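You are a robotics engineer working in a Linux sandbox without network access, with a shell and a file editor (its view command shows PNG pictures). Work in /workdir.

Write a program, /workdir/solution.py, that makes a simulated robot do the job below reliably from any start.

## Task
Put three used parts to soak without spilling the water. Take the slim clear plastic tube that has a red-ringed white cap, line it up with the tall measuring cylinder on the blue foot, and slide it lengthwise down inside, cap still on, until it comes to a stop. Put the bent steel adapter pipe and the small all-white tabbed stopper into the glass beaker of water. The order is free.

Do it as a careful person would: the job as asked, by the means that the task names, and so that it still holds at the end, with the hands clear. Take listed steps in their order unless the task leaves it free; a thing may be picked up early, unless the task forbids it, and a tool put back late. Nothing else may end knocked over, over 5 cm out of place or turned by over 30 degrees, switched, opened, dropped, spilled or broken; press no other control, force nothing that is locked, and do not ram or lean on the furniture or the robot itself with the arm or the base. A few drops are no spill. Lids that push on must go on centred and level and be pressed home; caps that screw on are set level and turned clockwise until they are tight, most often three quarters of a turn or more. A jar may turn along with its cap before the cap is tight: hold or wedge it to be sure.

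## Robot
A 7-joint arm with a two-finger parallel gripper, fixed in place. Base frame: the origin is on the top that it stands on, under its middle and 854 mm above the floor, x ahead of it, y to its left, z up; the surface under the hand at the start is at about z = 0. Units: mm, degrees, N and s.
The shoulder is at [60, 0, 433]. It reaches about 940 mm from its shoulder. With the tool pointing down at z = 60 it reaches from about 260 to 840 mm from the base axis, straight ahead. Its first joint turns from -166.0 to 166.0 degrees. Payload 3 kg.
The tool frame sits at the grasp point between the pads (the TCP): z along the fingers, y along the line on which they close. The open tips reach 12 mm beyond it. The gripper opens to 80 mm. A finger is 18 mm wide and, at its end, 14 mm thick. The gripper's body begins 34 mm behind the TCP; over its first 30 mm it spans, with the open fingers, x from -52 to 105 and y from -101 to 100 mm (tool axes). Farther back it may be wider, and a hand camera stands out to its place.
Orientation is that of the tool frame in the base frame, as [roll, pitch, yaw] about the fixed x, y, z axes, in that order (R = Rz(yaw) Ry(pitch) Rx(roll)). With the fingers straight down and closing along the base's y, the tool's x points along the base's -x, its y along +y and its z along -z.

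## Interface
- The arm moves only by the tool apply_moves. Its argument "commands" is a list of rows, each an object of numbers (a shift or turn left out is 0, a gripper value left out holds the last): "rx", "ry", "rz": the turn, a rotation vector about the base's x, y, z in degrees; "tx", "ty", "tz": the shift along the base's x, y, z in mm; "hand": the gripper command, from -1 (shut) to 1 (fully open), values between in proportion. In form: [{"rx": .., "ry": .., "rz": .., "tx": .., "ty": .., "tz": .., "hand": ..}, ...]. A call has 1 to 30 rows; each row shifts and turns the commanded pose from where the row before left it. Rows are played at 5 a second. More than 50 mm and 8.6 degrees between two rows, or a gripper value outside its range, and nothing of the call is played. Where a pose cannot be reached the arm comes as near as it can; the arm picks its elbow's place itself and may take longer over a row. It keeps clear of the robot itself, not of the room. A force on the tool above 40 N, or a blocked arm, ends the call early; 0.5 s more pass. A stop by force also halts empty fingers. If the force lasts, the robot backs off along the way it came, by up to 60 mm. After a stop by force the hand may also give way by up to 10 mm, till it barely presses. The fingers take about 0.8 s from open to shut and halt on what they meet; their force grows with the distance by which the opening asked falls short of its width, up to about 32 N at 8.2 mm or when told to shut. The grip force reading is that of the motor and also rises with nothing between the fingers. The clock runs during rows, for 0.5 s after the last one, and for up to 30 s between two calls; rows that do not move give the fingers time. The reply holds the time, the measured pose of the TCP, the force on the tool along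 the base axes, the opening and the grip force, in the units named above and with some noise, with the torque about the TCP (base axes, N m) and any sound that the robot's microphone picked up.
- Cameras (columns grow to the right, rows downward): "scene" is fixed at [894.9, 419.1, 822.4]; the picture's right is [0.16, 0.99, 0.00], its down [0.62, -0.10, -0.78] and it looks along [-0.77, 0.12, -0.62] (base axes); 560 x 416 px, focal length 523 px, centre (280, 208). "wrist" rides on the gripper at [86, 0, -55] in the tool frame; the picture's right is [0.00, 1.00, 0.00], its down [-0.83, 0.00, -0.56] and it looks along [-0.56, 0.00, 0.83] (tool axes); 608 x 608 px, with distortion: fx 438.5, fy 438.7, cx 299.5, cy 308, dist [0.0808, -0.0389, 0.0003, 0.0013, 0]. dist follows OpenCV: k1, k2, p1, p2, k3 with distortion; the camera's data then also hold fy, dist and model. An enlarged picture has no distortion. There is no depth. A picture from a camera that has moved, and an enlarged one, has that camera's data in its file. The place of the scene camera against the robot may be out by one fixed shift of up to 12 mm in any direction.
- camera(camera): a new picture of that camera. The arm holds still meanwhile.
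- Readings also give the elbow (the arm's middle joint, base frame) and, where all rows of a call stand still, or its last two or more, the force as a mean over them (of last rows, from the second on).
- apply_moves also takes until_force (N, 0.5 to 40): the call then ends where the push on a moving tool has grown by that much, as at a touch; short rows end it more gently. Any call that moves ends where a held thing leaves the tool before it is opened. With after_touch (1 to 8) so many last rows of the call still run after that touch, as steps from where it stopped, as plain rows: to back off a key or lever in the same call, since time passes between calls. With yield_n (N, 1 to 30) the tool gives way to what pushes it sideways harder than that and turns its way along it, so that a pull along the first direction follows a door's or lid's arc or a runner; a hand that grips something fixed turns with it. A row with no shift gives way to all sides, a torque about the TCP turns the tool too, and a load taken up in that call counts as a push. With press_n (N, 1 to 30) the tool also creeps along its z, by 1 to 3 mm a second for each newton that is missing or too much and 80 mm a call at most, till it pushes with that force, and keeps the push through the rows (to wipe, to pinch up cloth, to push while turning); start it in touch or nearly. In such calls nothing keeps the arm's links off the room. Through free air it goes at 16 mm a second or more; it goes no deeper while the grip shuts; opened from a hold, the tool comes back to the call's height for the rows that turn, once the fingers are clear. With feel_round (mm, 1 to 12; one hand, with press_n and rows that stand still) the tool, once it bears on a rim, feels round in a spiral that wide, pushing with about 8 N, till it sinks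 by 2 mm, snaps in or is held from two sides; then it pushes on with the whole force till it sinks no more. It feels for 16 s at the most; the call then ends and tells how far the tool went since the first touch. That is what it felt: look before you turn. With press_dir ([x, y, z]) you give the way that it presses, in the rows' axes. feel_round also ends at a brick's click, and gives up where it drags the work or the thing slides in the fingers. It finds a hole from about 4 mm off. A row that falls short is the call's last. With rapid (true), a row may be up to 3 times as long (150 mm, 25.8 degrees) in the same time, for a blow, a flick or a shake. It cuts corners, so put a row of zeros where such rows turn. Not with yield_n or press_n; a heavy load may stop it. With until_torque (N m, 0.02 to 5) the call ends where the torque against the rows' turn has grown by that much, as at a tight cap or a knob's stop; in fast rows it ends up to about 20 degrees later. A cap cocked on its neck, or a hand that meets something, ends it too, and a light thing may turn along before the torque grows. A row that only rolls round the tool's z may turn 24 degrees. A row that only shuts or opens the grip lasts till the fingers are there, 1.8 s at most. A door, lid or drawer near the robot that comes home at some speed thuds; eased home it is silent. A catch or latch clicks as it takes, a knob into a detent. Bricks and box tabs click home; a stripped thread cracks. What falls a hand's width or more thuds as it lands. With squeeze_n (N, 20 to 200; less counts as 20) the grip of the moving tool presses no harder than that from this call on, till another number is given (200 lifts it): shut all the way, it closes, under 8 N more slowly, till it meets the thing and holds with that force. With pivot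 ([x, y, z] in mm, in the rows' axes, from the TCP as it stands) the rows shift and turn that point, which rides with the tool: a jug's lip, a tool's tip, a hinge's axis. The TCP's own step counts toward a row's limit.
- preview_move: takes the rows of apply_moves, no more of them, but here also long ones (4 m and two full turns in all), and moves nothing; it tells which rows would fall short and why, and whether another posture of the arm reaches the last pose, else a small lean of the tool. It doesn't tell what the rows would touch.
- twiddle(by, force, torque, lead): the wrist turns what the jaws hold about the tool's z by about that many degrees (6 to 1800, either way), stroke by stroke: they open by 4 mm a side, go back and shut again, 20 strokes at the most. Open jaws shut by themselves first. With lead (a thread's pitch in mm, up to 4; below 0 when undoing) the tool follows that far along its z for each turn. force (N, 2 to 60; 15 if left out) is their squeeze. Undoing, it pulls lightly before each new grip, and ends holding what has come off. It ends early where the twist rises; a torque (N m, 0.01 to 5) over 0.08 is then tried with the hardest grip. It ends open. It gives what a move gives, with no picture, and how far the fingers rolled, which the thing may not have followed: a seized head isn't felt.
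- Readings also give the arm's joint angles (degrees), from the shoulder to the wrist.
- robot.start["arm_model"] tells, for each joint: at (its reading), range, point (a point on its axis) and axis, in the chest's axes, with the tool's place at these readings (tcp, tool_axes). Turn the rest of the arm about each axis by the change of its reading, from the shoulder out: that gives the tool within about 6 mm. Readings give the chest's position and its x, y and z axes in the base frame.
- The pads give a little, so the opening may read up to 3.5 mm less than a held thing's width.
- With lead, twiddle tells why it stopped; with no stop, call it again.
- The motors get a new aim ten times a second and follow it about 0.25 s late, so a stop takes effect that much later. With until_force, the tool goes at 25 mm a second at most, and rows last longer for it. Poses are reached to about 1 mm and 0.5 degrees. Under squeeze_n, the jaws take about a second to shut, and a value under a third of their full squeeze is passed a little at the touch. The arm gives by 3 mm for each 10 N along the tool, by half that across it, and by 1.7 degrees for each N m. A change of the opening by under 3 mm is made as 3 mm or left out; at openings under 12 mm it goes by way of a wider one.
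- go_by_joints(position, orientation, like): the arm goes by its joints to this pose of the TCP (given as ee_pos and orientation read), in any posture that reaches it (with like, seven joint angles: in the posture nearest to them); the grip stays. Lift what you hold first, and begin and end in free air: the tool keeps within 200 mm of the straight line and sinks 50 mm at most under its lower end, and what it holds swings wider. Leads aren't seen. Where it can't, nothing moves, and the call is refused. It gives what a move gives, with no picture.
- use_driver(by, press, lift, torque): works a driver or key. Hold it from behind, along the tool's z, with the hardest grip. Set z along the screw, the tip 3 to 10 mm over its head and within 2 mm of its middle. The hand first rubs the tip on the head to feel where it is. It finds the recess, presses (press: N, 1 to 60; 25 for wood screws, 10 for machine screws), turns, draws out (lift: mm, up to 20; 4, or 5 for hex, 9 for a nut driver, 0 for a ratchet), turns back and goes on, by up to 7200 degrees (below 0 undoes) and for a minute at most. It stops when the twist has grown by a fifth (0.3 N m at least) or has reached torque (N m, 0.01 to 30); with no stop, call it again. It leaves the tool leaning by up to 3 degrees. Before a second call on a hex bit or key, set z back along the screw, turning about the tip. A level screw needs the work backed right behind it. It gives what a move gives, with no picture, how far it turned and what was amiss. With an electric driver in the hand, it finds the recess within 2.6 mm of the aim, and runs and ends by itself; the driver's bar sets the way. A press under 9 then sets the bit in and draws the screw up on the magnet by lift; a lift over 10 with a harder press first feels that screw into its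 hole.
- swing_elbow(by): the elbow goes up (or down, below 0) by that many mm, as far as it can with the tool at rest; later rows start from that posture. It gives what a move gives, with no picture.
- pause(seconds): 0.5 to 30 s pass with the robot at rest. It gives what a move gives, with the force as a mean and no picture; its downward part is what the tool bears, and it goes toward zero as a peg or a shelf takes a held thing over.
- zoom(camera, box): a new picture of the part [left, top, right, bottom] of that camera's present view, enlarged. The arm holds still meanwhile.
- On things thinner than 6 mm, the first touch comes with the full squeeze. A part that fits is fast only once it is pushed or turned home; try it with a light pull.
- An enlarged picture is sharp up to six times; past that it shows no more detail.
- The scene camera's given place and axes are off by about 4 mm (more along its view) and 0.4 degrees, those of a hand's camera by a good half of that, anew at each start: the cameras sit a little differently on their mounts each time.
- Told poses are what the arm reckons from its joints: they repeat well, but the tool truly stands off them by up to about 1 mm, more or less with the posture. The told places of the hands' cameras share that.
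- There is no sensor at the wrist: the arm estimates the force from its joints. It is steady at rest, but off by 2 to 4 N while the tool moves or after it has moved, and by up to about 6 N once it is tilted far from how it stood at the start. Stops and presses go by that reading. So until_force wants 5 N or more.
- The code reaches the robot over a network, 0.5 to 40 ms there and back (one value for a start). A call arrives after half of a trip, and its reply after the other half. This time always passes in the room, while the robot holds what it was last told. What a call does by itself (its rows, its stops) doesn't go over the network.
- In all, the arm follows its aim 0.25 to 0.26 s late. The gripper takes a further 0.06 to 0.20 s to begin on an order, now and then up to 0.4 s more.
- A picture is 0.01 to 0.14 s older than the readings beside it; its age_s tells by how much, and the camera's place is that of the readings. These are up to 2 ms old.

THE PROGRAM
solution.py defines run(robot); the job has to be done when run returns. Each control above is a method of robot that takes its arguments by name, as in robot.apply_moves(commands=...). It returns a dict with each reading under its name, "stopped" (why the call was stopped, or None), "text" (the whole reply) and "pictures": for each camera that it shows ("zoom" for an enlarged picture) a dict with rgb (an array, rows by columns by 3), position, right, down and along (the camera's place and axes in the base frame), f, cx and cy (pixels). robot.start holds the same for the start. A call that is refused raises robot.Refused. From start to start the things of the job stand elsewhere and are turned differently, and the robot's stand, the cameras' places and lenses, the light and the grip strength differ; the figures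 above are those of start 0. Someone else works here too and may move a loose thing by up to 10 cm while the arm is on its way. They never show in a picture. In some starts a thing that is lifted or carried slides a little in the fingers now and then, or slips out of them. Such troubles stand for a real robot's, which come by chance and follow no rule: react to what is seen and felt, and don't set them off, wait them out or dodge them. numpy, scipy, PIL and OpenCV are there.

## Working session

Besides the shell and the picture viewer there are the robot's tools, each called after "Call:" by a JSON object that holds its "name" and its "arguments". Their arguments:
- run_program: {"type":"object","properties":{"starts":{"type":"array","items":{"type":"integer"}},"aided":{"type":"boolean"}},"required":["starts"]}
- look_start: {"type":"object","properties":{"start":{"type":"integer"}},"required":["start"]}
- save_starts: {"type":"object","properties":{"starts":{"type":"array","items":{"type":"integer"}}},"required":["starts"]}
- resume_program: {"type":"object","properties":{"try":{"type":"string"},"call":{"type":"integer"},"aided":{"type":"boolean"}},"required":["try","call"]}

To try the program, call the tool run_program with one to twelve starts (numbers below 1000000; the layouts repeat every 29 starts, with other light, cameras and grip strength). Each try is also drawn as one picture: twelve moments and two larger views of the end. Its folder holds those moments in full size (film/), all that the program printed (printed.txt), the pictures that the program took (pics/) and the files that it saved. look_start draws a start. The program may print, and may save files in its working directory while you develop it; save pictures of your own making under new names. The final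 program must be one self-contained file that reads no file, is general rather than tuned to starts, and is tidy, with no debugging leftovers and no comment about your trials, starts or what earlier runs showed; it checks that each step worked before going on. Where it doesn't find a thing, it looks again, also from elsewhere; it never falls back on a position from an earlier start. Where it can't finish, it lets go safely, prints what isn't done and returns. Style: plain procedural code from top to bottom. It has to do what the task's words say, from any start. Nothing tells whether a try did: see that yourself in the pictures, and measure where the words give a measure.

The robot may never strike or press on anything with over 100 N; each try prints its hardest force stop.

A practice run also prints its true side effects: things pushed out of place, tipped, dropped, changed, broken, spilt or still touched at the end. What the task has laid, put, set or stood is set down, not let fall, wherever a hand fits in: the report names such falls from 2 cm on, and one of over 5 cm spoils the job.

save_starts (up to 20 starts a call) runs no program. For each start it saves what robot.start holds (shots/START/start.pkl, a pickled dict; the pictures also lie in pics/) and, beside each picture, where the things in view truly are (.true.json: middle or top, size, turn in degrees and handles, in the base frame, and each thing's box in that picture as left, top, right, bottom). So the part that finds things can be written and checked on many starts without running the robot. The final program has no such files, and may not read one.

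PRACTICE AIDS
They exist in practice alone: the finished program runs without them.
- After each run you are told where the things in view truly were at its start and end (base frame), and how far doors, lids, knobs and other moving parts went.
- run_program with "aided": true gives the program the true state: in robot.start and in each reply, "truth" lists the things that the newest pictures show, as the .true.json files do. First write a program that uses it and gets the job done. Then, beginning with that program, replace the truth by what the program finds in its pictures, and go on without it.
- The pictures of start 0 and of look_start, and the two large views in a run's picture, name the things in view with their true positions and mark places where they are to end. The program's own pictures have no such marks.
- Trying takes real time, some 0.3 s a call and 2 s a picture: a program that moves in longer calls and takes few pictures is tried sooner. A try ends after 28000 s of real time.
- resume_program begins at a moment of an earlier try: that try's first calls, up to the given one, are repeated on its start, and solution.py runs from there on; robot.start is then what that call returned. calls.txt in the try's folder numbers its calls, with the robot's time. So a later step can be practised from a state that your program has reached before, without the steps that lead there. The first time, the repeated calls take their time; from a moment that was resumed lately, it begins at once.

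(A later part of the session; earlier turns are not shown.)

```bash
cd /workdir; ls; wc -l src/* dev/*; cat src/a_head.py src/b_arm.py
```

```text
dev
pics
runs
shots
solution.py
src
start0
tab.py
   89 src/a_head.py
  250 src/b_arm.py
   91 src/c_cam.py
  253 src/e_job.py
   54 dev/base.py
   19 dev/ex1.py
   19 dev/ex2.py
   25 dev/ex3.py
   20 dev/ex4.py
   21 dev/kin.py
   37 dev/mock.py
    9 dev/mont.py
   31 dev/stub.py
   30 dev/stub2.py
    3 dev/t1.py
   17 dev/ut.py
  968 total
"""Hang the capped tube in the measuring cylinder; put the stopper and the adapter into the beaker.

Lengths are in mm and angles in degrees, in the base frame. A pose is (position, rotation matrix).
A thing is a dict: "at" is its reference point and "axes" is its rotation matrix.
"""
from itertools import combinations, product

import cv2
import numpy as np
from scipy.optimize import least_squares
from scipy.spatial import cKDTree
from scipy.spatial.transform import Rotation

UP = np.array([0.0, 0.0, 1.0])
SHOULDER = np.array([60.0, 0.0, 0.0])
BENCH = -4.0
TRAVEL = 400.0                      # height of the TCP at which the hand clears the glassware

# Vessels: radius and height of the rim. Their reference point is the middle of the rim.
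RIMS = {"cylinder": (14.2, 245.0), "beaker": (34.3, 90.0)}
# Parts: height of the reference point as they lie, and a chain of balls (x, y, radius) round it.
# Tube: from the red ring, x to the tip. Adapter: from the bend, x to the plain end.
LEVELS = {"tube": 9.0, "adapter": 3.0, "stopper": 8.0}
BARREL = 9.0
TABS = 14.0                         # from the middle of the red ring to the underside of the tabs
TIP = 117.0
LEG = 48.0
BEND = np.array([-np.sqrt(0.5), np.sqrt(0.5), 0.0])
SHAPES = {
    "tube": np.array([(x, 0, BARREL) for x in range(0, 100, 8)] + [(TIP - 3, 0, 3)]),
    "adapter": np.array([(s, 0, 6.4) for s in range(0, 44, 6)]
                        + [(*(s * BEND[:2]), 6.4) for s in range(6, 40, 6)]
                        + [(*(44 * BEND[:2]), 10.5)]),
    "stopper": np.array([(0.0, 0.0, 12.0)]),
}
# The hand without its fingers, as boxes (low corner, high corner) in the tool frame.
HAND = [((-22, -103, -112), (22, 103, -34)), ((-45, -45, -170), (45, 45, -100)),
        ((-30, -104, -160), (30, 104, -100)), ((-54, -17, -85), (0, 17, -45)),
        ((74, -15, -86), (112, 15, -48)), ((0, -8, -105), (80, 8, -68))]

state = {"things": {}, "posts": np.zeros((0, 4)), "held": None, "mount": np.zeros(6), "done": set()}


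class Setback(Exception):
    """A step did not work out and has to be begun anew."""


# ---------------------------------------------------------------- geometry

def unit(v):
    return np.asarray(v, float) / np.linalg.norm(v)


def heading(angle):
    return np.array([np.cos(np.radians(angle)), np.sin(np.radians(angle)), 0.0])


def bearing(point):
    """The direction in which a point lies from the shoulder."""
    return np.degrees(np.arctan2(point[1], point[0] - SHOULDER[0]))


def turn(axis, angle):
    return Rotation.from_rotvec(unit(axis) * angle, degrees=True).as_matrix()


def frame(z, x):
    """The rotation matrix with this z axis and with its x axis as near to x as can be."""
    z = unit(z)
    x = unit(x - z * (x @ z))
    return np.column_stack([x, np.cross(z, x), z])


def turn_between(R0, R1):
    return Rotation.from_matrix(R1 @ R0.T).as_rotvec(degrees=True)


def at_height(point, z):
    return np.array([point[0], point[1], z])


def balls_of(name, thing):
    """A part as rows of x, y, z and radius."""
    shape = SHAPES[name]
    return np.column_stack([thing["at"] + shape[:, :2] @ thing["axes"][:, :2].T, shape[:, 2]])


OPENING = 40.0
WIDTHS = {"tube": (13, 21), "adapter": (8, 15), "stopper": (7, 24)}
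# ---------------------------------------------------------------- the arm and what is in its way

def learn_arm(start):
    model = start["arm_model"]
    chest = np.array(start["chest axes"])
    state["arm"] = {"at": np.array(model["at"]), "range": np.array(model["range"]).T,
                    "point": np.array(model["point"]) @ chest + start["chest position"],
                    "axis": np.array([unit(a @ chest) for a in np.array(model["axis"])]),
                    "tool": tool_pose()}


def forward(joints):
    """For rows of joint angles: the tool's positions and rotations, the joints' points and axes."""
    arm = state["arm"]
    R = np.tile(np.eye(3), (len(joints), 1, 1))
    shift = np.zeros((len(joints), 3))
    points, axes = [], []
    for j in range(7):
        points.append(R @ arm["point"][j] + shift)
        axes.append(R @ arm["axis"][j])
        change = (joints[:, j, None] - arm["at"][j]) * arm["axis"][j]
        R = R @ Rotation.from_rotvec(change, degrees=True).as_matrix()
        shift = points[-1] - R @ arm["point"][j]
    return R @ arm["tool"][0] + shift, R @ arm["tool"][1], np.stack(points, 1), np.stack(axes, 1)


def solve_joints(joints, positions, rotations):
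    """Follow to nearby poses with the least joint motion, as the arm does; also give the miss."""
    low, high = state["arm"]["range"]
    for _ in range(12):
        p, R, points, axes = forward(joints)
        twist = Rotation.from_matrix(rotations @ R.transpose(0, 2, 1)).as_rotvec()
        error = np.column_stack([(positions - p) / 300, twist])
        miss = 300 * np.linalg.norm(error, axis=1)
        if miss.max() < 0.3:
            break
        jacobian = np.concatenate([np.cross(axes, p[:, None] - points) / 300, axes], 2)
        for _ in range(2):
            normal = jacobian.transpose(0, 2, 1) @ jacobian + 1e-4 * np.eye(6)
            step = np.degrees(jacobian @ np.linalg.solve(normal, error[..., None]))[..., 0]
            jacobian[((joints <= low) & (step < 0)) | ((joints >= high) & (step > 0))] = 0
        step /= np.maximum(1, np.abs(step).max(1, keepdims=True) / 10)
        joints = np.clip(joints + step, low, high)
    return joints, miss


def obstacles(target):
    """All that stands about, as balls with a margin; the target gets no margin or is left out."""
    balls = [state["posts"]]
    balls.append([(x, 200, 85, 25) for x in range(-180, 140, 30)])      # edges of the robot's plate
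    balls.append([(135, y, 85, 25) for y in range(-115, 210, 30)])
    balls.append([(-160, 170, z, 50) for z in range(100, 1000, 50)])    # the robot's post
    for name, thing in state["things"].items():
        if name in RIMS:
            radius, top = RIMS[name]
            if name == "cylinder" and "tube" in state["done"]:
                top += 25
            margin = 1.5 if name == target else 12
            for z in np.arange(top, 0, -20):
                balls.append([(*at_height(thing["at"] + radius * heading(a), z), margin)
                              for a in range(0, 360, 10 if z == top else 40)])
        elif name != target and not (state["held"] and state["held"]["name"] == name):
            balls.append(balls_of(name, thing))
    if "cylinder" in state["things"]:
        foot = at_height(state["things"]["cylinder"]["at"], BENCH)
        balls.append([(*(foot + 25 * heading(a)), 11) for a in range(0, 360, 30)])
    return np.vstack(balls)


def hand_gap(positions, rotations, opening, balls):
    """The least room, for each pose, between the hand with its load and the balls or the bench."""
    half = opening / 2
    fingers = [((-x, -half - y, z0), (x, half + y, z1)) for x, y, z0, z1 in
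               ((9, 15, -6, 12), (10, 19.5, -12, -6), (11, 23, -18, -12), (11, 26.5, -34, -18))]
    near = cKDTree(positions).query(balls[:, :3])[0] < 280
    gap = np.full(len(positions), 60.0)
    local = (balls[near, :3] - positions[:, None]) @ rotations
    for low, high in HAND + fingers:
        outside = np.maximum(np.maximum(low - local, local - high), 0)
        gap = np.minimum(gap, (np.linalg.norm(outside, axis=2) - balls[near, 3]).min(1, initial=60))
    for low, high in HAND:
        lowest = positions[:, 2] + np.minimum(rotations[:, 2] * low, rotations[:, 2] * high).sum(1)
        gap = np.minimum(gap, 4 * (lowest - BENCH - 10))
    if state["held"]:
        for ball in balls_of(state["held"]["name"], state["held"]):
            apart = np.linalg.norm(local - ball[:3], axis=2) - ball[3] - balls[near, 3]
            gap = np.minimum(gap, apart.min(1, initial=60))
    return gap


def arm_gap(joints, opening, balls):
    """The least room that the hand, the wrist and the forearm have in any of these postures."""
    p, R, points, axes = forward(joints)
    elbow, wrist, side = points[:, 3], points[:, 5], axes[:, 5]
    links = [(p - 185 * R[:, :, 2], 50), (p - 215 * R[:, :, 2], 52), (wrist - 15 * side, 56)]
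    links += [(wrist + share * (elbow - wrist) + offset * side, radius) for share, offset, radius in
              ((0, 75, 56), (0.15, 75, 50), (0.3, 65, 48), (0.45, 35, 62), (0.65, 0, 62), (1, 0, 75))]
    gap = hand_gap(p, R, opening, balls).min()
    for centre, radius in links:
        apart = np.linalg.norm(centre[:, None] - balls[:, :3], axis=2) - balls[:, 3] - radius
        gap = min(gap, apart.min(), centre[:, 2].min() - radius - 40)
    return gap


def routes_to(pose, height):
    """Up, across and down to a pose: directly, and by way of the wrist's middle position."""
    p0, R0 = tool_pose()
    p1, R1 = pose
    first, last = at_height(p0, max(p0[2], height)), at_height(p1, max(p1[2], height))
    middle = (first + last) / 2
    halfway = Rotation.from_rotvec(turn_between(R0, R1) / 2, degrees=True).as_matrix() @ R0
    outward = heading(bearing(middle))
    return [[(first, R0), (middle, R), (last, R1), pose]
            for R in (halfway, frame(0.3 * outward - UP, -outward))]


def follow(routes):
    """The joint angles along each route after its first lift, and whether the arm can keep to it."""
    joints = np.tile(state["reading"]["joint angles"], (len(routes), 1))
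    alive = np.ones(len(routes), bool)
    p0, R0 = (np.array([part] * len(routes)) for part in tool_pose())
    track = []
    for number, leg in enumerate(zip(*routes)):
        p1, R1 = (np.array(part) for part in zip(*leg))
        twist = Rotation.from_matrix(R1 @ R0.transpose(0, 2, 1)).as_rotvec(degrees=True)
        length = max(np.linalg.norm(p1 - p0, axis=1).max() / 35, np.linalg.norm(twist, axis=1).max() / 10)
        for share in np.linspace(0, 1, int(length) + 2)[1:]:
            if alive.any():
                R = Rotation.from_rotvec(share * twist, degrees=True).as_matrix() @ R0
                joints[alive], miss = solve_joints(joints[alive], (p0 + share * (p1 - p0))[alive], R[alive])
                alive[alive] = miss < 1.0
            if number or share == 1:
                track.append(joints.copy())
        p0, R0 = p1, R1
    return np.stack(track, 1), alive


def rank(options, opening, target, heights=(TRAVEL,)):
    """Those options, best first, whose "poses" the arm can go through in turn, each with its "route"."""
    if not options:
        return []
    balls = obstacles(target)
    room = np.min([hand_gap(*map(np.array, zip(*poses)), opening, balls)
                   for poses in zip(*(option["poses"] for option in options))], axis=0)
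    options = sorted((option for option, gap in zip(options, room) if gap > 0), key=lambda o: o["cost"])
    low, high = state["arm"]["range"]
    for begin in range(0, len(options), 60):
        plans = [dict(option, route=route, cost=option["cost"] + (height - heights[0]) / 15)
                 for option in options[begin:begin + 60] for height in heights
                 for route in routes_to(option["poses"][0], height)]
        tracks, alive = follow([plan["route"] + plan["poses"][1:] for plan in plans])
        for plan, track in zip(plans, tracks):
            spare = np.minimum(track - low, high - track)[len(track) // 4:].min()
            plan["cost"] += np.abs(np.diff(track, axis=0)).sum() / 60 + 1.5 * max(0, 15 - spare)
        ranked = []
        for i in sorted(np.flatnonzero(alive), key=lambda i: plans[i]["cost"]):
            gap = arm_gap(tracks[i], opening, balls)
            if gap > 0:
                ranked.append(dict(plans[i], cost=plans[i]["cost"] + max(0, 25 - gap), gap=gap))
            if len(ranked) == 16:
                break
        if ranked:
            return sorted(ranked, key=lambda plan: plan["cost"])
    return []


# ---------------------------------------------------------------- moving

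def call(control, **arguments):
    reply = getattr(state["robot"], control)(**arguments)
    if "ee_pos" in reply:
        state["reading"] = reply
    return reply


def tool_pose():
    reading = state["reading"]
    return (np.array(reading["ee_pos"], float),
            Rotation.from_euler("xyz", reading["orientation"], degrees=True).as_matrix())


def row_between(pose0, pose1, parts=1):
    change = np.concatenate([pose1[0] - pose0[0], turn_between(pose0[1], pose1[1])]) / parts
    return dict(zip(("tx", "ty", "tz", "rx", "ry", "rz"), change.tolist()))


def slide_to(pose, step, **options):
    """Go straight to a pose by so many mm a row. True if something stopped the move."""
    now = tool_pose()
    length = max(np.linalg.norm(pose[0] - now[0]), 5.5 * np.linalg.norm(turn_between(now[1], pose[1])))
    count = int(length / step) + 1
    for done in range(0, count, 30):
        rows = [row_between(now, pose, count)] * min(30, count - done)
        if call("apply_moves", commands=rows, **options)["stopped"]:
            return True
    return False


def check_load():
    if state["held"] and state["reading"]["width"] < 4:
        name, state["held"] = state["held"]["name"], None
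        raise Setback(f"the {name} slipped out of the fingers")


def move_to(pose, step=40):
    """A move through free air, which must end at its pose with the load still in hand."""
    stopped = slide_to(pose, min(step, 28) if state["held"] else step)
    if stopped and state["held"]:
        call("pause", seconds=1)
    check_load()
    if stopped or np.linalg.norm(tool_pose()[0] - pose[0]) > 6:
        raise Setback(f"a move fell short ({state['reading']['stopped']})")


def settle_at(pose):
    move_to(pose, 10)
    if np.linalg.norm(tool_pose()[0] - pose[0]) > 0.7:
        move_to(pose, 1)


def first_in_reach(plans):
    """The best plan that the arm's own preview agrees with, or None."""
    for plan in plans[:8]:
        poses = [tool_pose()] + plan["route"] + plan["poses"][1:]
        rows = [row_between(a, b) for a, b in zip(poses, poses[1:])]
        if "fall short" not in call("preview_move", commands=rows)["text"]:
            return plan
    return None


def travel(plan):
    for pose in plan["route"]:
        now = tool_pose()
        if np.linalg.norm(pose[0] - now[0]) > 2 or np.linalg.norm(turn_between(now[1], pose[1])) > 1:
            move_to(pose)


def set_opening(width):
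    call("apply_moves", commands=[{"hand": width / 40 - 1}] * 2)


def rise(height=TRAVEL):
    """Lift the hand straight up and bring the elbow back to the top."""
    p, R = tool_pose()
    if p[2] < height - 5:
        move_to((at_height(p, height), R))
    if abs(state["reading"]["joint angles"][2]) > 30:
        call("swing_elbow", by=150)
```

```bash
cd /workdir; cat src/c_cam.py src/e_job.py
```

```text
# ---------------------------------------------------------------- pictures

def camera_axes(picture):
    return np.column_stack([picture["right"], picture["down"], picture["along"]])


def learn_camera(start):
    p, R = tool_pose()
    picture = start["pictures"]["wrist"]
    state["camera"] = R.T @ (picture["position"] - p), R.T @ camera_axes(picture)


def camera_pose(picture, mount=None):
    """Where the wrist camera truly was, given how it sits on its mount (a shift and a turn)."""
    mount = state["mount"] if mount is None else mount
    axes = camera_axes(picture)
    return (picture["position"] + axes @ mount[:3],
            axes @ Rotation.from_rotvec(mount[3:], degrees=True).as_matrix())


def take_picture():
    """A picture from the wrist, freed of its distortion."""
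    picture = dict(call("camera", camera="wrist")["pictures"]["wrist"])
    if "dist" in picture:
        f, cx, cy = picture["f"], picture["cx"], picture["cy"]
        lens = np.array([[f, 0, cx], [0, picture.get("fy", f), cy], [0, 0, 1]])
        ideal = np.array([[f, 0, cx], [0, f, cy], [0, 0, 1]])
        picture["rgb"] = cv2.undistort(picture["rgb"], lens, np.array(picture["dist"], float), None, ideal)
    return picture


def project(picture, points):
    """The pixels at which points of the base frame show."""
    position, axes = camera_pose(picture)
    local = (points - position) @ axes
    return picture["f"] * local[..., :2] / np.maximum(local[..., 2:], 1) + (picture["cx"], picture["cy"])


def enlarge(picture, point, reach):
    """An enlarged picture of all within reach of a point, or None if that is out of view."""
    centre = project(picture, point)
    size = np.array(picture["rgb"].shape[1::-1])
    half = min(reach * picture["f"] / np.linalg.norm(point - picture["position"]), size.min() / 2)
    if (centre < 0).any() or (centre > size).any():
        return None
    centre = np.clip(centre, half, size - half)
    return call("zoom", camera="wrist", box=[*(centre - half).tolist(), *(centre + half).tolist()])["pictures"]["zoom"]


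def viewpoint(point, height, lean, side, spin, aside=0):
    """The tool's pose for a look at a point: the line of sight leans towards the heading side,
    the picture's lower edge lies towards the heading spin, and the point is aside of its middle."""
    sight = unit(np.tan(np.radians(lean)) * heading(side) - UP)
    axes = frame(sight, heading(spin + 90))
    axes = turn(axes[:, 1], aside) @ axes
    R = axes @ state["camera"][1].T
    return point + sight * (height - point[2]) / sight[2] - R @ state["camera"][0], R


def go_and_look(point, height=450):
    """Take a picture of a point from above it. A part in hand is kept out of the line of sight."""
    outward = bearing(point)
    asides = (-17, 17) if state["held"] else (0,)
    options = [{"cost": lean / 2, "poses": [viewpoint(point, height, lean, outward, outward + spin, aside)]}
               for lean, spin, aside in product((0, 12, 24, 36), range(-135, 136, 45), asides)]
    plan = first_in_reach(rank(options, state["reading"]["width"], None, (TRAVEL - 60,)))
    if not plan:
        raise Setback("there is no way to a place to look from")
    travel(plan)
    call("pause", seconds=0.5)
    return take_picture()


def sweep(bearings, height, reach):
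    """Pictures of the bench round the robot, with the hand turned this way and that."""
    pictures = []
    if abs(bearings[0] - bearing(tool_pose()[0])) > abs(bearings[-1] - bearing(tool_pose()[0])):
        bearings = bearings[::-1]
    for i, side in enumerate(bearings):
        point = SHOULDER + reach * heading(side)
        options = [{"cost": abs(spin - 60 * (-1) ** i) / 2 + abs(lean - 12),
                    "poses": [viewpoint(point, height, lean, side, side + spin)]}
                   for spin, lean in product(range(-90, 91, 30), (12, 22))]
        plan = first_in_reach(rank(options, 80, None))
        if plan:
            travel(plan)
            call("pause", seconds=0.5)
            pictures.append(take_picture())
    return pictures


# ---------------------------------------------------------------- picking up

def grasp_on(point, way, lean, flip=1, floor=BENCH):
    """The pose with the fingertips astride a point, just off the floor and leaning towards way."""
    R = frame(way * np.sin(np.radians(lean)) - UP * np.cos(np.radians(lean)), flip * way)
    return at_height(point, floor + 1.5 + 12 * abs(R[2, 2]) + 9 * abs(R[2, 0])), R


def option_for(pose, cost, **notes):
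    """Come down on a grasp from above; the way in slants where the reach is short."""
    p, R = pose
    inward = max(0.0, np.linalg.norm((p - SHOULDER)[:2]) - 800) / 3 * heading(bearing(p))
    return {"cost": cost, "poses": [(p + 70 * UP - inward, R), pose], **notes}


def working_grasps(name, thing):
    """Grasps from which a part can go into its vessel: the long parts are taken by one end."""
    at, axes = thing["at"], thing["axes"]
    if name == "stopper":
        return [option_for(grasp_on(at - heading(side) * 5 * np.sin(np.radians(lean)), heading(side), lean, flip),
                           lean / 4, release=25)
                for side, lean, flip in product(bearing(at) + np.arange(0, 360, 20), (0, 20, 40), (1, -1))]
    if name == "tube":
        ends = [(at + (TABS - 4.5) * axes[:, 0], axes[:, 0], 0, 34, True)]
    else:
        ends = [(at + (LEG - 11) * axes[:, 0], -axes[:, 0], 0, 19, False),
                (at + (LEG - 20) * axes @ BEND, -axes @ BEND, 15, 28, False)]
    options = []
    for (point, way, cost, release, by_front), lean in product(ends, (30, 15, 0) if name == "tube" else (40, 25, 0)):
        way = unit(way * (1, 1, 0))
        front = 12 * np.sin(np.radians(lean)) + 9 * np.cos(np.radians(lean)) if by_front else 0
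        options.append(option_for(grasp_on(point - front * way, way, lean), cost + (30 - lean) / 2, release=release))
    return options


def shifting_grasps(name, thing):
    """Any grasps that will do to move a part a little way over the bench."""
    at, axes = thing["at"], thing["axes"]
    if name == "stopper":
        way = heading(bearing(at))
        return [(grasp_on(at - short * way, way, lean, flip), 3 * short)
                for short, lean, flip in product(range(4, 18), (38, 42), (1, -1))]
    way = unit(axes[:, 0] * (1, 1, 0))
    spots = (35, 55, 75, 90) if name == "tube" else (14, 25, 36)
    return [(grasp_on(at + spot * way, way, lean, flip), abs(lean) / 3 + abs(spot - spots[1]) / 5)
            for spot, lean, flip in product(spots, (-30, -15, 0, 15, 30), (1, -1))]


def touch_down(pose):
    """Lower the hand to a pose; where it meets a mat just short of that, stay just above the mat."""
    move_to((pose[0] + 0.25 * (tool_pose()[0] - pose[0]), pose[1]), 15)
    if slide_to(pose, 2.5, until_force=7):
        p = tool_pose()[0]
        if p[2] > pose[0][2] + 6:
            check_load()
            raise Setback("the hand met something on its way down")
        pose = (at_height(pose[0], p[2] + 1.5), pose[1])
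    settle_at(pose)


def grab(name, plan):
    """Go to a planned grasp, make sure that the part is still there, and shut the fingers on it."""
    set_opening(OPENING)
    travel(plan)
    thing = state["things"][name]
    seen = confirm(name)
    if seen is None or np.abs(balls_of(name, seen) - balls_of(name, thing)).max() > 6:
        raise Setback(f"the {name} is no longer where it was")
    p, R = plan["poses"][1]
    touch_down((p, R))
    set_opening(0)
    p, R = tool_pose()
    least, most = WIDTHS[name]
    if not least < state["reading"]["width"] < most:
        set_opening(OPENING)
        raise Setback(f"the fingers missed the {name}")
    state["held"] = {"name": name, "at": R.T @ (thing["at"] - p), "axes": R.T @ thing["axes"]}
    anchor = (balls_of(name, state["held"])[:, :3] ** 2).sum(1).argmin()
    state["held"]["at"][1] -= balls_of(name, state["held"])[anchor, 1]


def let_go(opening):
    state["held"] = None
    set_opening(opening)


def shift(name):
    """Move a part to a bare spot nearby at which there is room for a working grasp."""
    thing = state["things"][name]
    middle = balls_of(name, thing)[:, :3].mean(0)
    options = []
    for side, far, angle in product(range(0, 360, 30), (40, 70, 100, 130), (0,) if name == "stopper" else (0, -40, 40, -90, 90)):
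        spin = turn(UP, angle)
        offset = middle + far * heading(side) - spin @ middle
        moved = {"at": spin @ thing["at"] + offset, "axes": spin @ thing["axes"]}
        cost = far / 10 + abs(angle) / 8 + clutter(name, moved)
        best = min(working_grasps(name, moved), key=lambda option: option["cost"] + (name != "tube") * reach_cost(option))
        options.append(dict(best, cost=cost, spin=spin, offset=offset))
    for spot in rank(options, OPENING, name)[:6]:
        carries = []
        for (p, R), cost in shifting_grasps(name, thing):
            option = option_for((p, R), cost)
            end = (spot["spin"] @ p + spot["offset"], spot["spin"] @ R)
            lifted = option["poses"][0][0] + 0.6 * (p - option["poses"][0][0])
            option["poses"] += [(lifted, R), (at_height(end[0], lifted[2]), end[1]), end]
            carries.append(option)
        plan = first_in_reach(rank(carries, OPENING, name))
        if plan:
            print(f"moving the {name} to where it can be taken properly")
            grab(name, plan)
            move_to(plan["poses"][2], 10)
            move_to(plan["poses"][3], 15)
            touch_down(plan["poses"][4])
            p, R = tool_pose()
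            state["things"][name] = {"at": p + R @ state["held"]["at"], "axes": R @ state["held"]["axes"]}
            let_go(OPENING)
            move_to((p + 60 * UP, R), 15)
            return
    raise Setback(f"there is no room to take the {name}")


def reach_cost(option):
    p, R = option["poses"][1]
    return np.linalg.norm(p - 207 * R[:, 2] - SHOULDER - 433 * UP) / 4 + 20 * (R[:, 0] @ heading(bearing(p)))


def pick_up(name):
    for _ in range(3):
        locate(name)
        plan = first_in_reach(rank(working_grasps(name, state["things"][name]), OPENING, name))
        if plan:
            grab(name, plan)
            state["held"]["release"] = plan["release"]
            move_to(plan["poses"][0], 12)
            return
        shift(name)
    raise Setback(f"there is no room to take the {name}")


# ---------------------------------------------------------------- putting in

def hanging_poses(down, centre):
    """Tool rotations that point the held part's line (in tool axes) straight down, with the offset of its point."""
    upright = frame(down, np.array([0.0, 0.0, 1.0]))
    for side in range(0, 360, 15):
        R = frame(-UP, heading(side)) @ upright.T
        yield R, R @ centre


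def insertion_poses(R):
    """The tool's poses with the tube's tip over the cylinder and with its tabs on the rim."""
    held = state["held"]
    rim = state["things"]["cylinder"]["at"] + UP
    return [(rim + clear * UP - R @ (held["at"] + along * held["axes"][:, 0]), R)
            for along, clear in ((TIP, 20), (TABS, 0))]


def hang_tube():
    """Slide the held tube down into the cylinder until its tabs bear on the rim."""
    for _ in range(3):
        rise()
        locate("cylinder")
        measure_held()
        held = state["held"]
        options = [{"cost": 0, "poses": insertion_poses(R)} for R, _ in hanging_poses(held["axes"][:, 0], held["at"])]
        plan = first_in_reach(rank(options, held["release"], "cylinder", (TRAVEL + 15,)))
        if not plan:
            raise Setback("there is no way to the cylinder's mouth")
        travel(plan)
        measure_held()
        R = plan["poses"][0][1]
        R = Rotation.align_vectors([-UP], [R @ held["axes"][:, 0]])[0].as_matrix() @ R
        above, home = insertion_poses(R)
        settle_at(above)
        stopped = slide_to((home[0] + 7 * UP, R), 4, until_force=7) or slide_to((home[0] - 6 * UP, R), 0.8, until_force=6)
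        check_load()
        short = tool_pose()[0][2] - home[0][2]
        if stopped and short < 10:
            slide_to((tool_pose()[0] + 1.0 * UP, R), 1)
            let_go(held["release"])
            move_to((home[0] + 50 * UP, R), 10)
            return
        print("the tube did not go home; drawing it out again")
        move_to(above, 10)
    raise Setback("the tube does not go into the cylinder")


def beaker_options():
    """Ways to lower the held part into the middle of the beaker, each as deep as the hand allows."""
    held = state["held"]
    rim = state["things"]["beaker"]["at"]
    balls = balls_of(held["name"], held)
    if held["name"] == "stopper":
        rotations = [frame(lean * heading(bearing(rim)) - UP, heading(side))
                     for side, lean in product(range(0, 360, 20), (0, 0.3))]
        offsets = [np.zeros(3)] * len(rotations)
    else:
        top, bottom = sorted((balls[len(balls) // 2, :3], balls[-1, :3]), key=np.linalg.norm)
        rotations, offsets = zip(*[pose for lean, share in product((0, 8, 16), (0.3, 0.45)) for pose in hanging_poses(
            turn((0, 1, 0), -lean) @ (bottom - top), 0.75 * (top + share * (bottom - top)) + 0.25 * balls[0, :3])])
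    others = obstacles("beaker")
    options = []
    for R, offset in zip(rotations, offsets):
        hang = (balls[:, 3] - balls[:, :3] @ R[2]).max()
        levels = np.arange(rim[2] + hang + 20, BENCH + 5 + hang, -2.0)
        positions = np.array([at_height(rim - offset, z) for z in levels])
        fits = hand_gap(positions, np.array([R] * len(levels)), held["release"], others) > 3
        depth = np.cumprod(fits).sum() - 1
        if depth > 0 and levels[depth] - hang < rim[2] - 5:
            options.append({"cost": levels[depth] - hang, "poses": [(positions[0], R), (positions[depth], R)]})
    return options


def lower_into_beaker():
    held = state["held"]
    locate("beaker")
    measure_held()
    plan = first_in_reach(rank(beaker_options(), held["release"], "beaker", (220, TRAVEL)))
    if not plan:
        raise Setback("there is no way to the beaker's mouth")
    travel(plan)
    measure_held()
    above, inside = plan["poses"]
    settle_at(above)
    stopped = slide_to(inside, 4, until_force=7)
    check_load()
    if stopped and tool_pose()[0][2] > inside[0][2] + 15:
        move_to(above, 10)
        raise Setback(f"the {held['name']} caught on the beaker")
    let_go(held["release"])
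    move_to(above, 8)


def run(robot):
    state["robot"], state["reading"] = robot, robot.start
    learn_arm(robot.start)
    learn_camera(robot.start)
    survey()
    for name in ("stopper", "adapter", "tube"):
        for _ in range(6):
            try:
                if not state["held"]:
                    pick_up(name)
                hang_tube() if name == "tube" else lower_into_beaker()
                rise()
                if arrived(name):
                    state["done"].add(name)
                    del state["things"][name]
                    break
            except Setback as setback:
                print(setback)
                rise()
    print("done:", state["done"])
```

```bash
cd /workdir; cat dev/stub.py dev/stub2.py dev/mock.py dev/ut.py dev/t1.py dev/mont.py
```

```text
import pickle, time
LOG={'pics':[],'truth':{}, 'rel':None}
NAMES={'plastic reservoir tube':'tube','measuring cylinder':'cylinder','white tabbed stopper':'stopper','lab beaker':'beaker','bent steel adapter':'adapter','red-ringed cap':'cap'}
_call=call
def call(control,**a):
    r=_call(control,**a)
    for t in r.get('truth',[]):
        n=NAMES.get(t['name'])
        if not n: continue
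        o=LOG['truth'].get(n); h=state['held'] and state['held']['name']
        if o and n!=h and n!='cap' and np.linalg.norm(np.array(o['centre'])-t['centre'])>2.5:
            print('  MOVED',n,o['centre'],o['yaw'],'->',t['centre'],t['yaw'],t['tilt'],'t',state['reading']['t'],control,'tool',state['reading']['ee_pos'])
        if n==h and 'ee_pos' in r:
            p,R=tool_pose(); rel=R.T@(np.array(t['centre'])-p)
            if LOG['rel'] is not None and LOG['rel'][0] is state['held'] and np.linalg.norm(rel-LOG['rel'][1])>2: print('  SLID',n,LOG['rel'][1].round(1),rel.round(1),'t',r['t'],r['ee_pos'],'w',r['width'],'tilt',t['tilt'])
            LOG['rel']=(state['held'],rel)
        LOG['truth'][n]=t
    if r.get('stopped'): print('  stop',r['t'],r['ee_pos'],r['ft_force'],r['width'],r['stopped'][:90])
    if control=='preview_move' and 'short' in r['text']: print('  preview',r['text'][:150])
    for k,p in r.get('pictures',{}).items():
        LOG['pics'].append(dict(kind=k,tag=LOG.get('tag'),pos=list(p['position']),f=p['f'],truth=dict(LOG['truth']),reading={a:state['reading'][a] for a in('ee_pos','orientation','width','t')},held=state['held'] and dict(state['held'])))
        pickle.dump(LOG['pics'],open('log.pkl','wb'))
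    return r
def true_thing(n):
    t=LOG['truth'].get(n)
    if not t: return None
    c=np.array(t['centre']); A=turn(UP,t['yaw']-180)
    if n in RIMS: return {'at':at_height(c,RIMS[n][1]),'axes':np.eye(3)}
    if n=='stopper': return {'at':at_height(c,8),'axes':np.eye(3)}
    if n=='tube': return {'at':c+A@[0,65,0],'axes':frame(UP,A@[0,-1.,0])}
    return {'at':at_height(c+A@[17.4,-3.5,0],3),'axes':frame(UP,A@[0,1.,0])}
def survey():
    LOG['tag']='survey'
    sweep([5,30,55,80,105],620,560)
    refresh()
def refresh():
    for n in ('tube','adapter','stopper','beaker','cylinder'):
        if n not in state['done'] and true_thing(n): state['things'][n]=true_thing(n)
def locate(name):
    LOG['tag']='locate '+name
    th=state['things'][name]
    pt=th['at'] if name in RIMS else balls_of(name,th)[:,:3].mean(0)
    pic=go_and_look(pt); refresh()
    th=state['things'][name]; pt=th['at'] if name in RIMS else balls_of(name,th)[:,:3].mean(0)
    enlarge(pic,pt,{'tube':85,'adapter':70,'stopper':40,'beaker':60,'cylinder':35}[name])
def confirm(name):
    LOG['tag']='confirm '+name; take_picture(); return true_thing(name)
def clutter(name,th): return 0
def measure_held():
    LOG['tag']='held '+state['held']['name']; take_picture()
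def arrived(name):
    v='cylinder' if name=='tube' else 'beaker'
    LOG['tag']='arrived '+name
    pic=go_and_look(state['things'][v]['at']); enlarge(pic,state['things'][v]['at'],60)
    t=LOG['truth'][name]; print('arrived',name,t['centre'],t['tilt'],t['foot_top_z'],'t',state['reading']['t'])
    return np.linalg.norm((t['centre']-state['things'][v]['at'])[:2])<35
_fir=first_in_reach
def first_in_reach(plans):
    p=_fir(plans)
    if p and len(p['poses'])>1: print('  plan',LOG.get('tag'),'cost',round(p['cost']),'gap',round(p['gap']),'end',p['poses'][-1][0].round(),'z',p['poses'][-1][1][:,2].round(2),'h',round(p['route'][1][0][2]))
    return p
import sys,pickle,json,time,numpy as np
src=''.join(open('/workdir/'+f).read()+'\n' for f in sys.argv[1].split(','))
import os; os.chdir('/tmp')
for i in map(int,sys.argv[2:]):
    G={}; exec(src,G); s=pickle.load(open(f'/workdir/shots/{i}/start.pkl','rb')); st=G['state']
    truth=[t for t in json.load(open(f'/workdir/shots/{i}/pics/000_scene.true.json'))['things'] if t['name'] in G['NAMES']]
    class R:
        start=s; q=np.array([s['joint angles']]); w=80.; pose=None
        def rep(self):
            p,Rm,_,_=G['forward'](self.q)
            h=st['held']
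            if h:
                t=[t for t in truth if G['NAMES'][t['name']]==h['name']][0]
                if getattr(self,'rel',(None,))[0] is not h: self.rel=(h,Rm[0].T@(t['centre']-p[0]),Rm[0].T@G['turn'](G['UP'],t['yaw']))
                t['centre']=(p[0]+Rm[0]@self.rel[1]).round(1).tolist(); A=Rm[0]@self.rel[2]; t['yaw']=np.degrees(np.arctan2(A[1,0],A[0,0]))
            return {'ee_pos':p[0].round(1).tolist(),'orientation':G['Rotation'].from_matrix(Rm[0]).as_euler('xyz',degrees=True),'joint angles':list(self.q[0]),'width':self.w,'stopped':None,'t':0,'ft_force':0,'truth':[dict(t) for t in truth],'pictures':{}}
        def apply_moves(self,commands,**k):
            self.rep(); p,Rm,_,_=G['forward'](self.q)
            for r in commands:
                if 'hand' in r: self.w=(r['hand']+1)*40 or 14.; continue
                p=p+[r['tx'],r['ty'],r['tz']]; Rm=G['Rotation'].from_rotvec([r['rx'],r['ry'],r['rz']],degrees=True).as_matrix()@Rm
                self.q,m=G['solve_joints'](self.q,p,Rm)
            r=self.rep()
            if k.get('until_force')==6: r['stopped']='touch'
            return r
        def preview_move(self,commands): return {'text':'ok'}
        def pause(self,seconds): return self.rep()
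        def swing_elbow(self,by):
            p,Rm,_,_=G['forward'](self.q)
            for _ in range(30):
                q=self.q.copy(); q[0,2]-=np.clip(q[0,2],-3,3); q,m=G['solve_joints'](q,p,Rm)
                if m[0]<.5: self.q=q
            return self.rep()
    G['take_picture']=lambda:None; G['enlarge']=lambda *a:None
    print('=== start',i); t=time.time()
    import warnings; warnings.simplefilter('ignore')
    G['run'](R()); print('time',round(time.time()-t,1))
import sys; sys.path.insert(0,'/workdir/dev')
from base import *
def load(f):
    p=json.load(open(f.replace('.png','.json')))
    for k in('position','right','down','along'): p[k]=np.array(p[k])
    p['rgb']=cv2.imread(f)[:,:,::-1].copy(); return p
def ortho(pic,c,half,res,grid=10,ax=((1,0,0),(0,-1,0))):
    g=np.arange(-half,half,res); U,V=np.meshgrid(g,g)
    P=np.array(c)+U[...,None]*np.array(ax[0])+V[...,None]*np.array(ax[1])
    u=proj(pic,P).astype(np.float32)
    im=cv2.remap(pic['rgb'],u[...,0],u[...,1],cv2.INTER_CUBIC)
    if grid:
        o=im.copy()
        for k in np.arange(-(half//grid)*grid,half,grid):
            i=int(round((k+half)/res)); cv2.line(o,(i,0),(i,len(g)),(0,255,0) if k else (255,0,0),1); cv2.line(o,(0,i),(len(g),i),(0,255,0) if k else (255,0,0),1)
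        im=cv2.addWeighted(im,.7,o,.3,0)
    return im
_follow=follow
def follow(routes):
    t,a=_follow(routes); print('    follow',len(routes),'alive',a.sum(),'from',np.round(state['reading']['joint angles']).astype(int).tolist(),state['reading']['ee_pos']); return t,a
import sys,cv2,numpy as np
out=sys.argv[1]; cols=int(sys.argv[2]); size=int(sys.argv[3]); fs=sys.argv[4:]
ims=[]
for f in fs:
    im=cv2.imread(f); s=size/max(im.shape[:2]); im=cv2.resize(im,None,fx=s,fy=s,interpolation=cv2.INTER_AREA if s<1 else cv2.INTER_CUBIC)
    c=np.zeros((size,size,3),np.uint8); c[:im.shape[0],:im.shape[1]]=im[:size,:size]
    cv2.putText(c,'/'.join(f.split('/')[-3::2])[:40],(3,12),0,.4,(0,255,255),1); ims.append(c)
while len(ims)%cols: ims.append(np.zeros_like(ims[0]))
cv2.imwrite(out,np.vstack([np.hstack(ims[i:i+cols]) for i in range(0,len(ims),cols)]))
```

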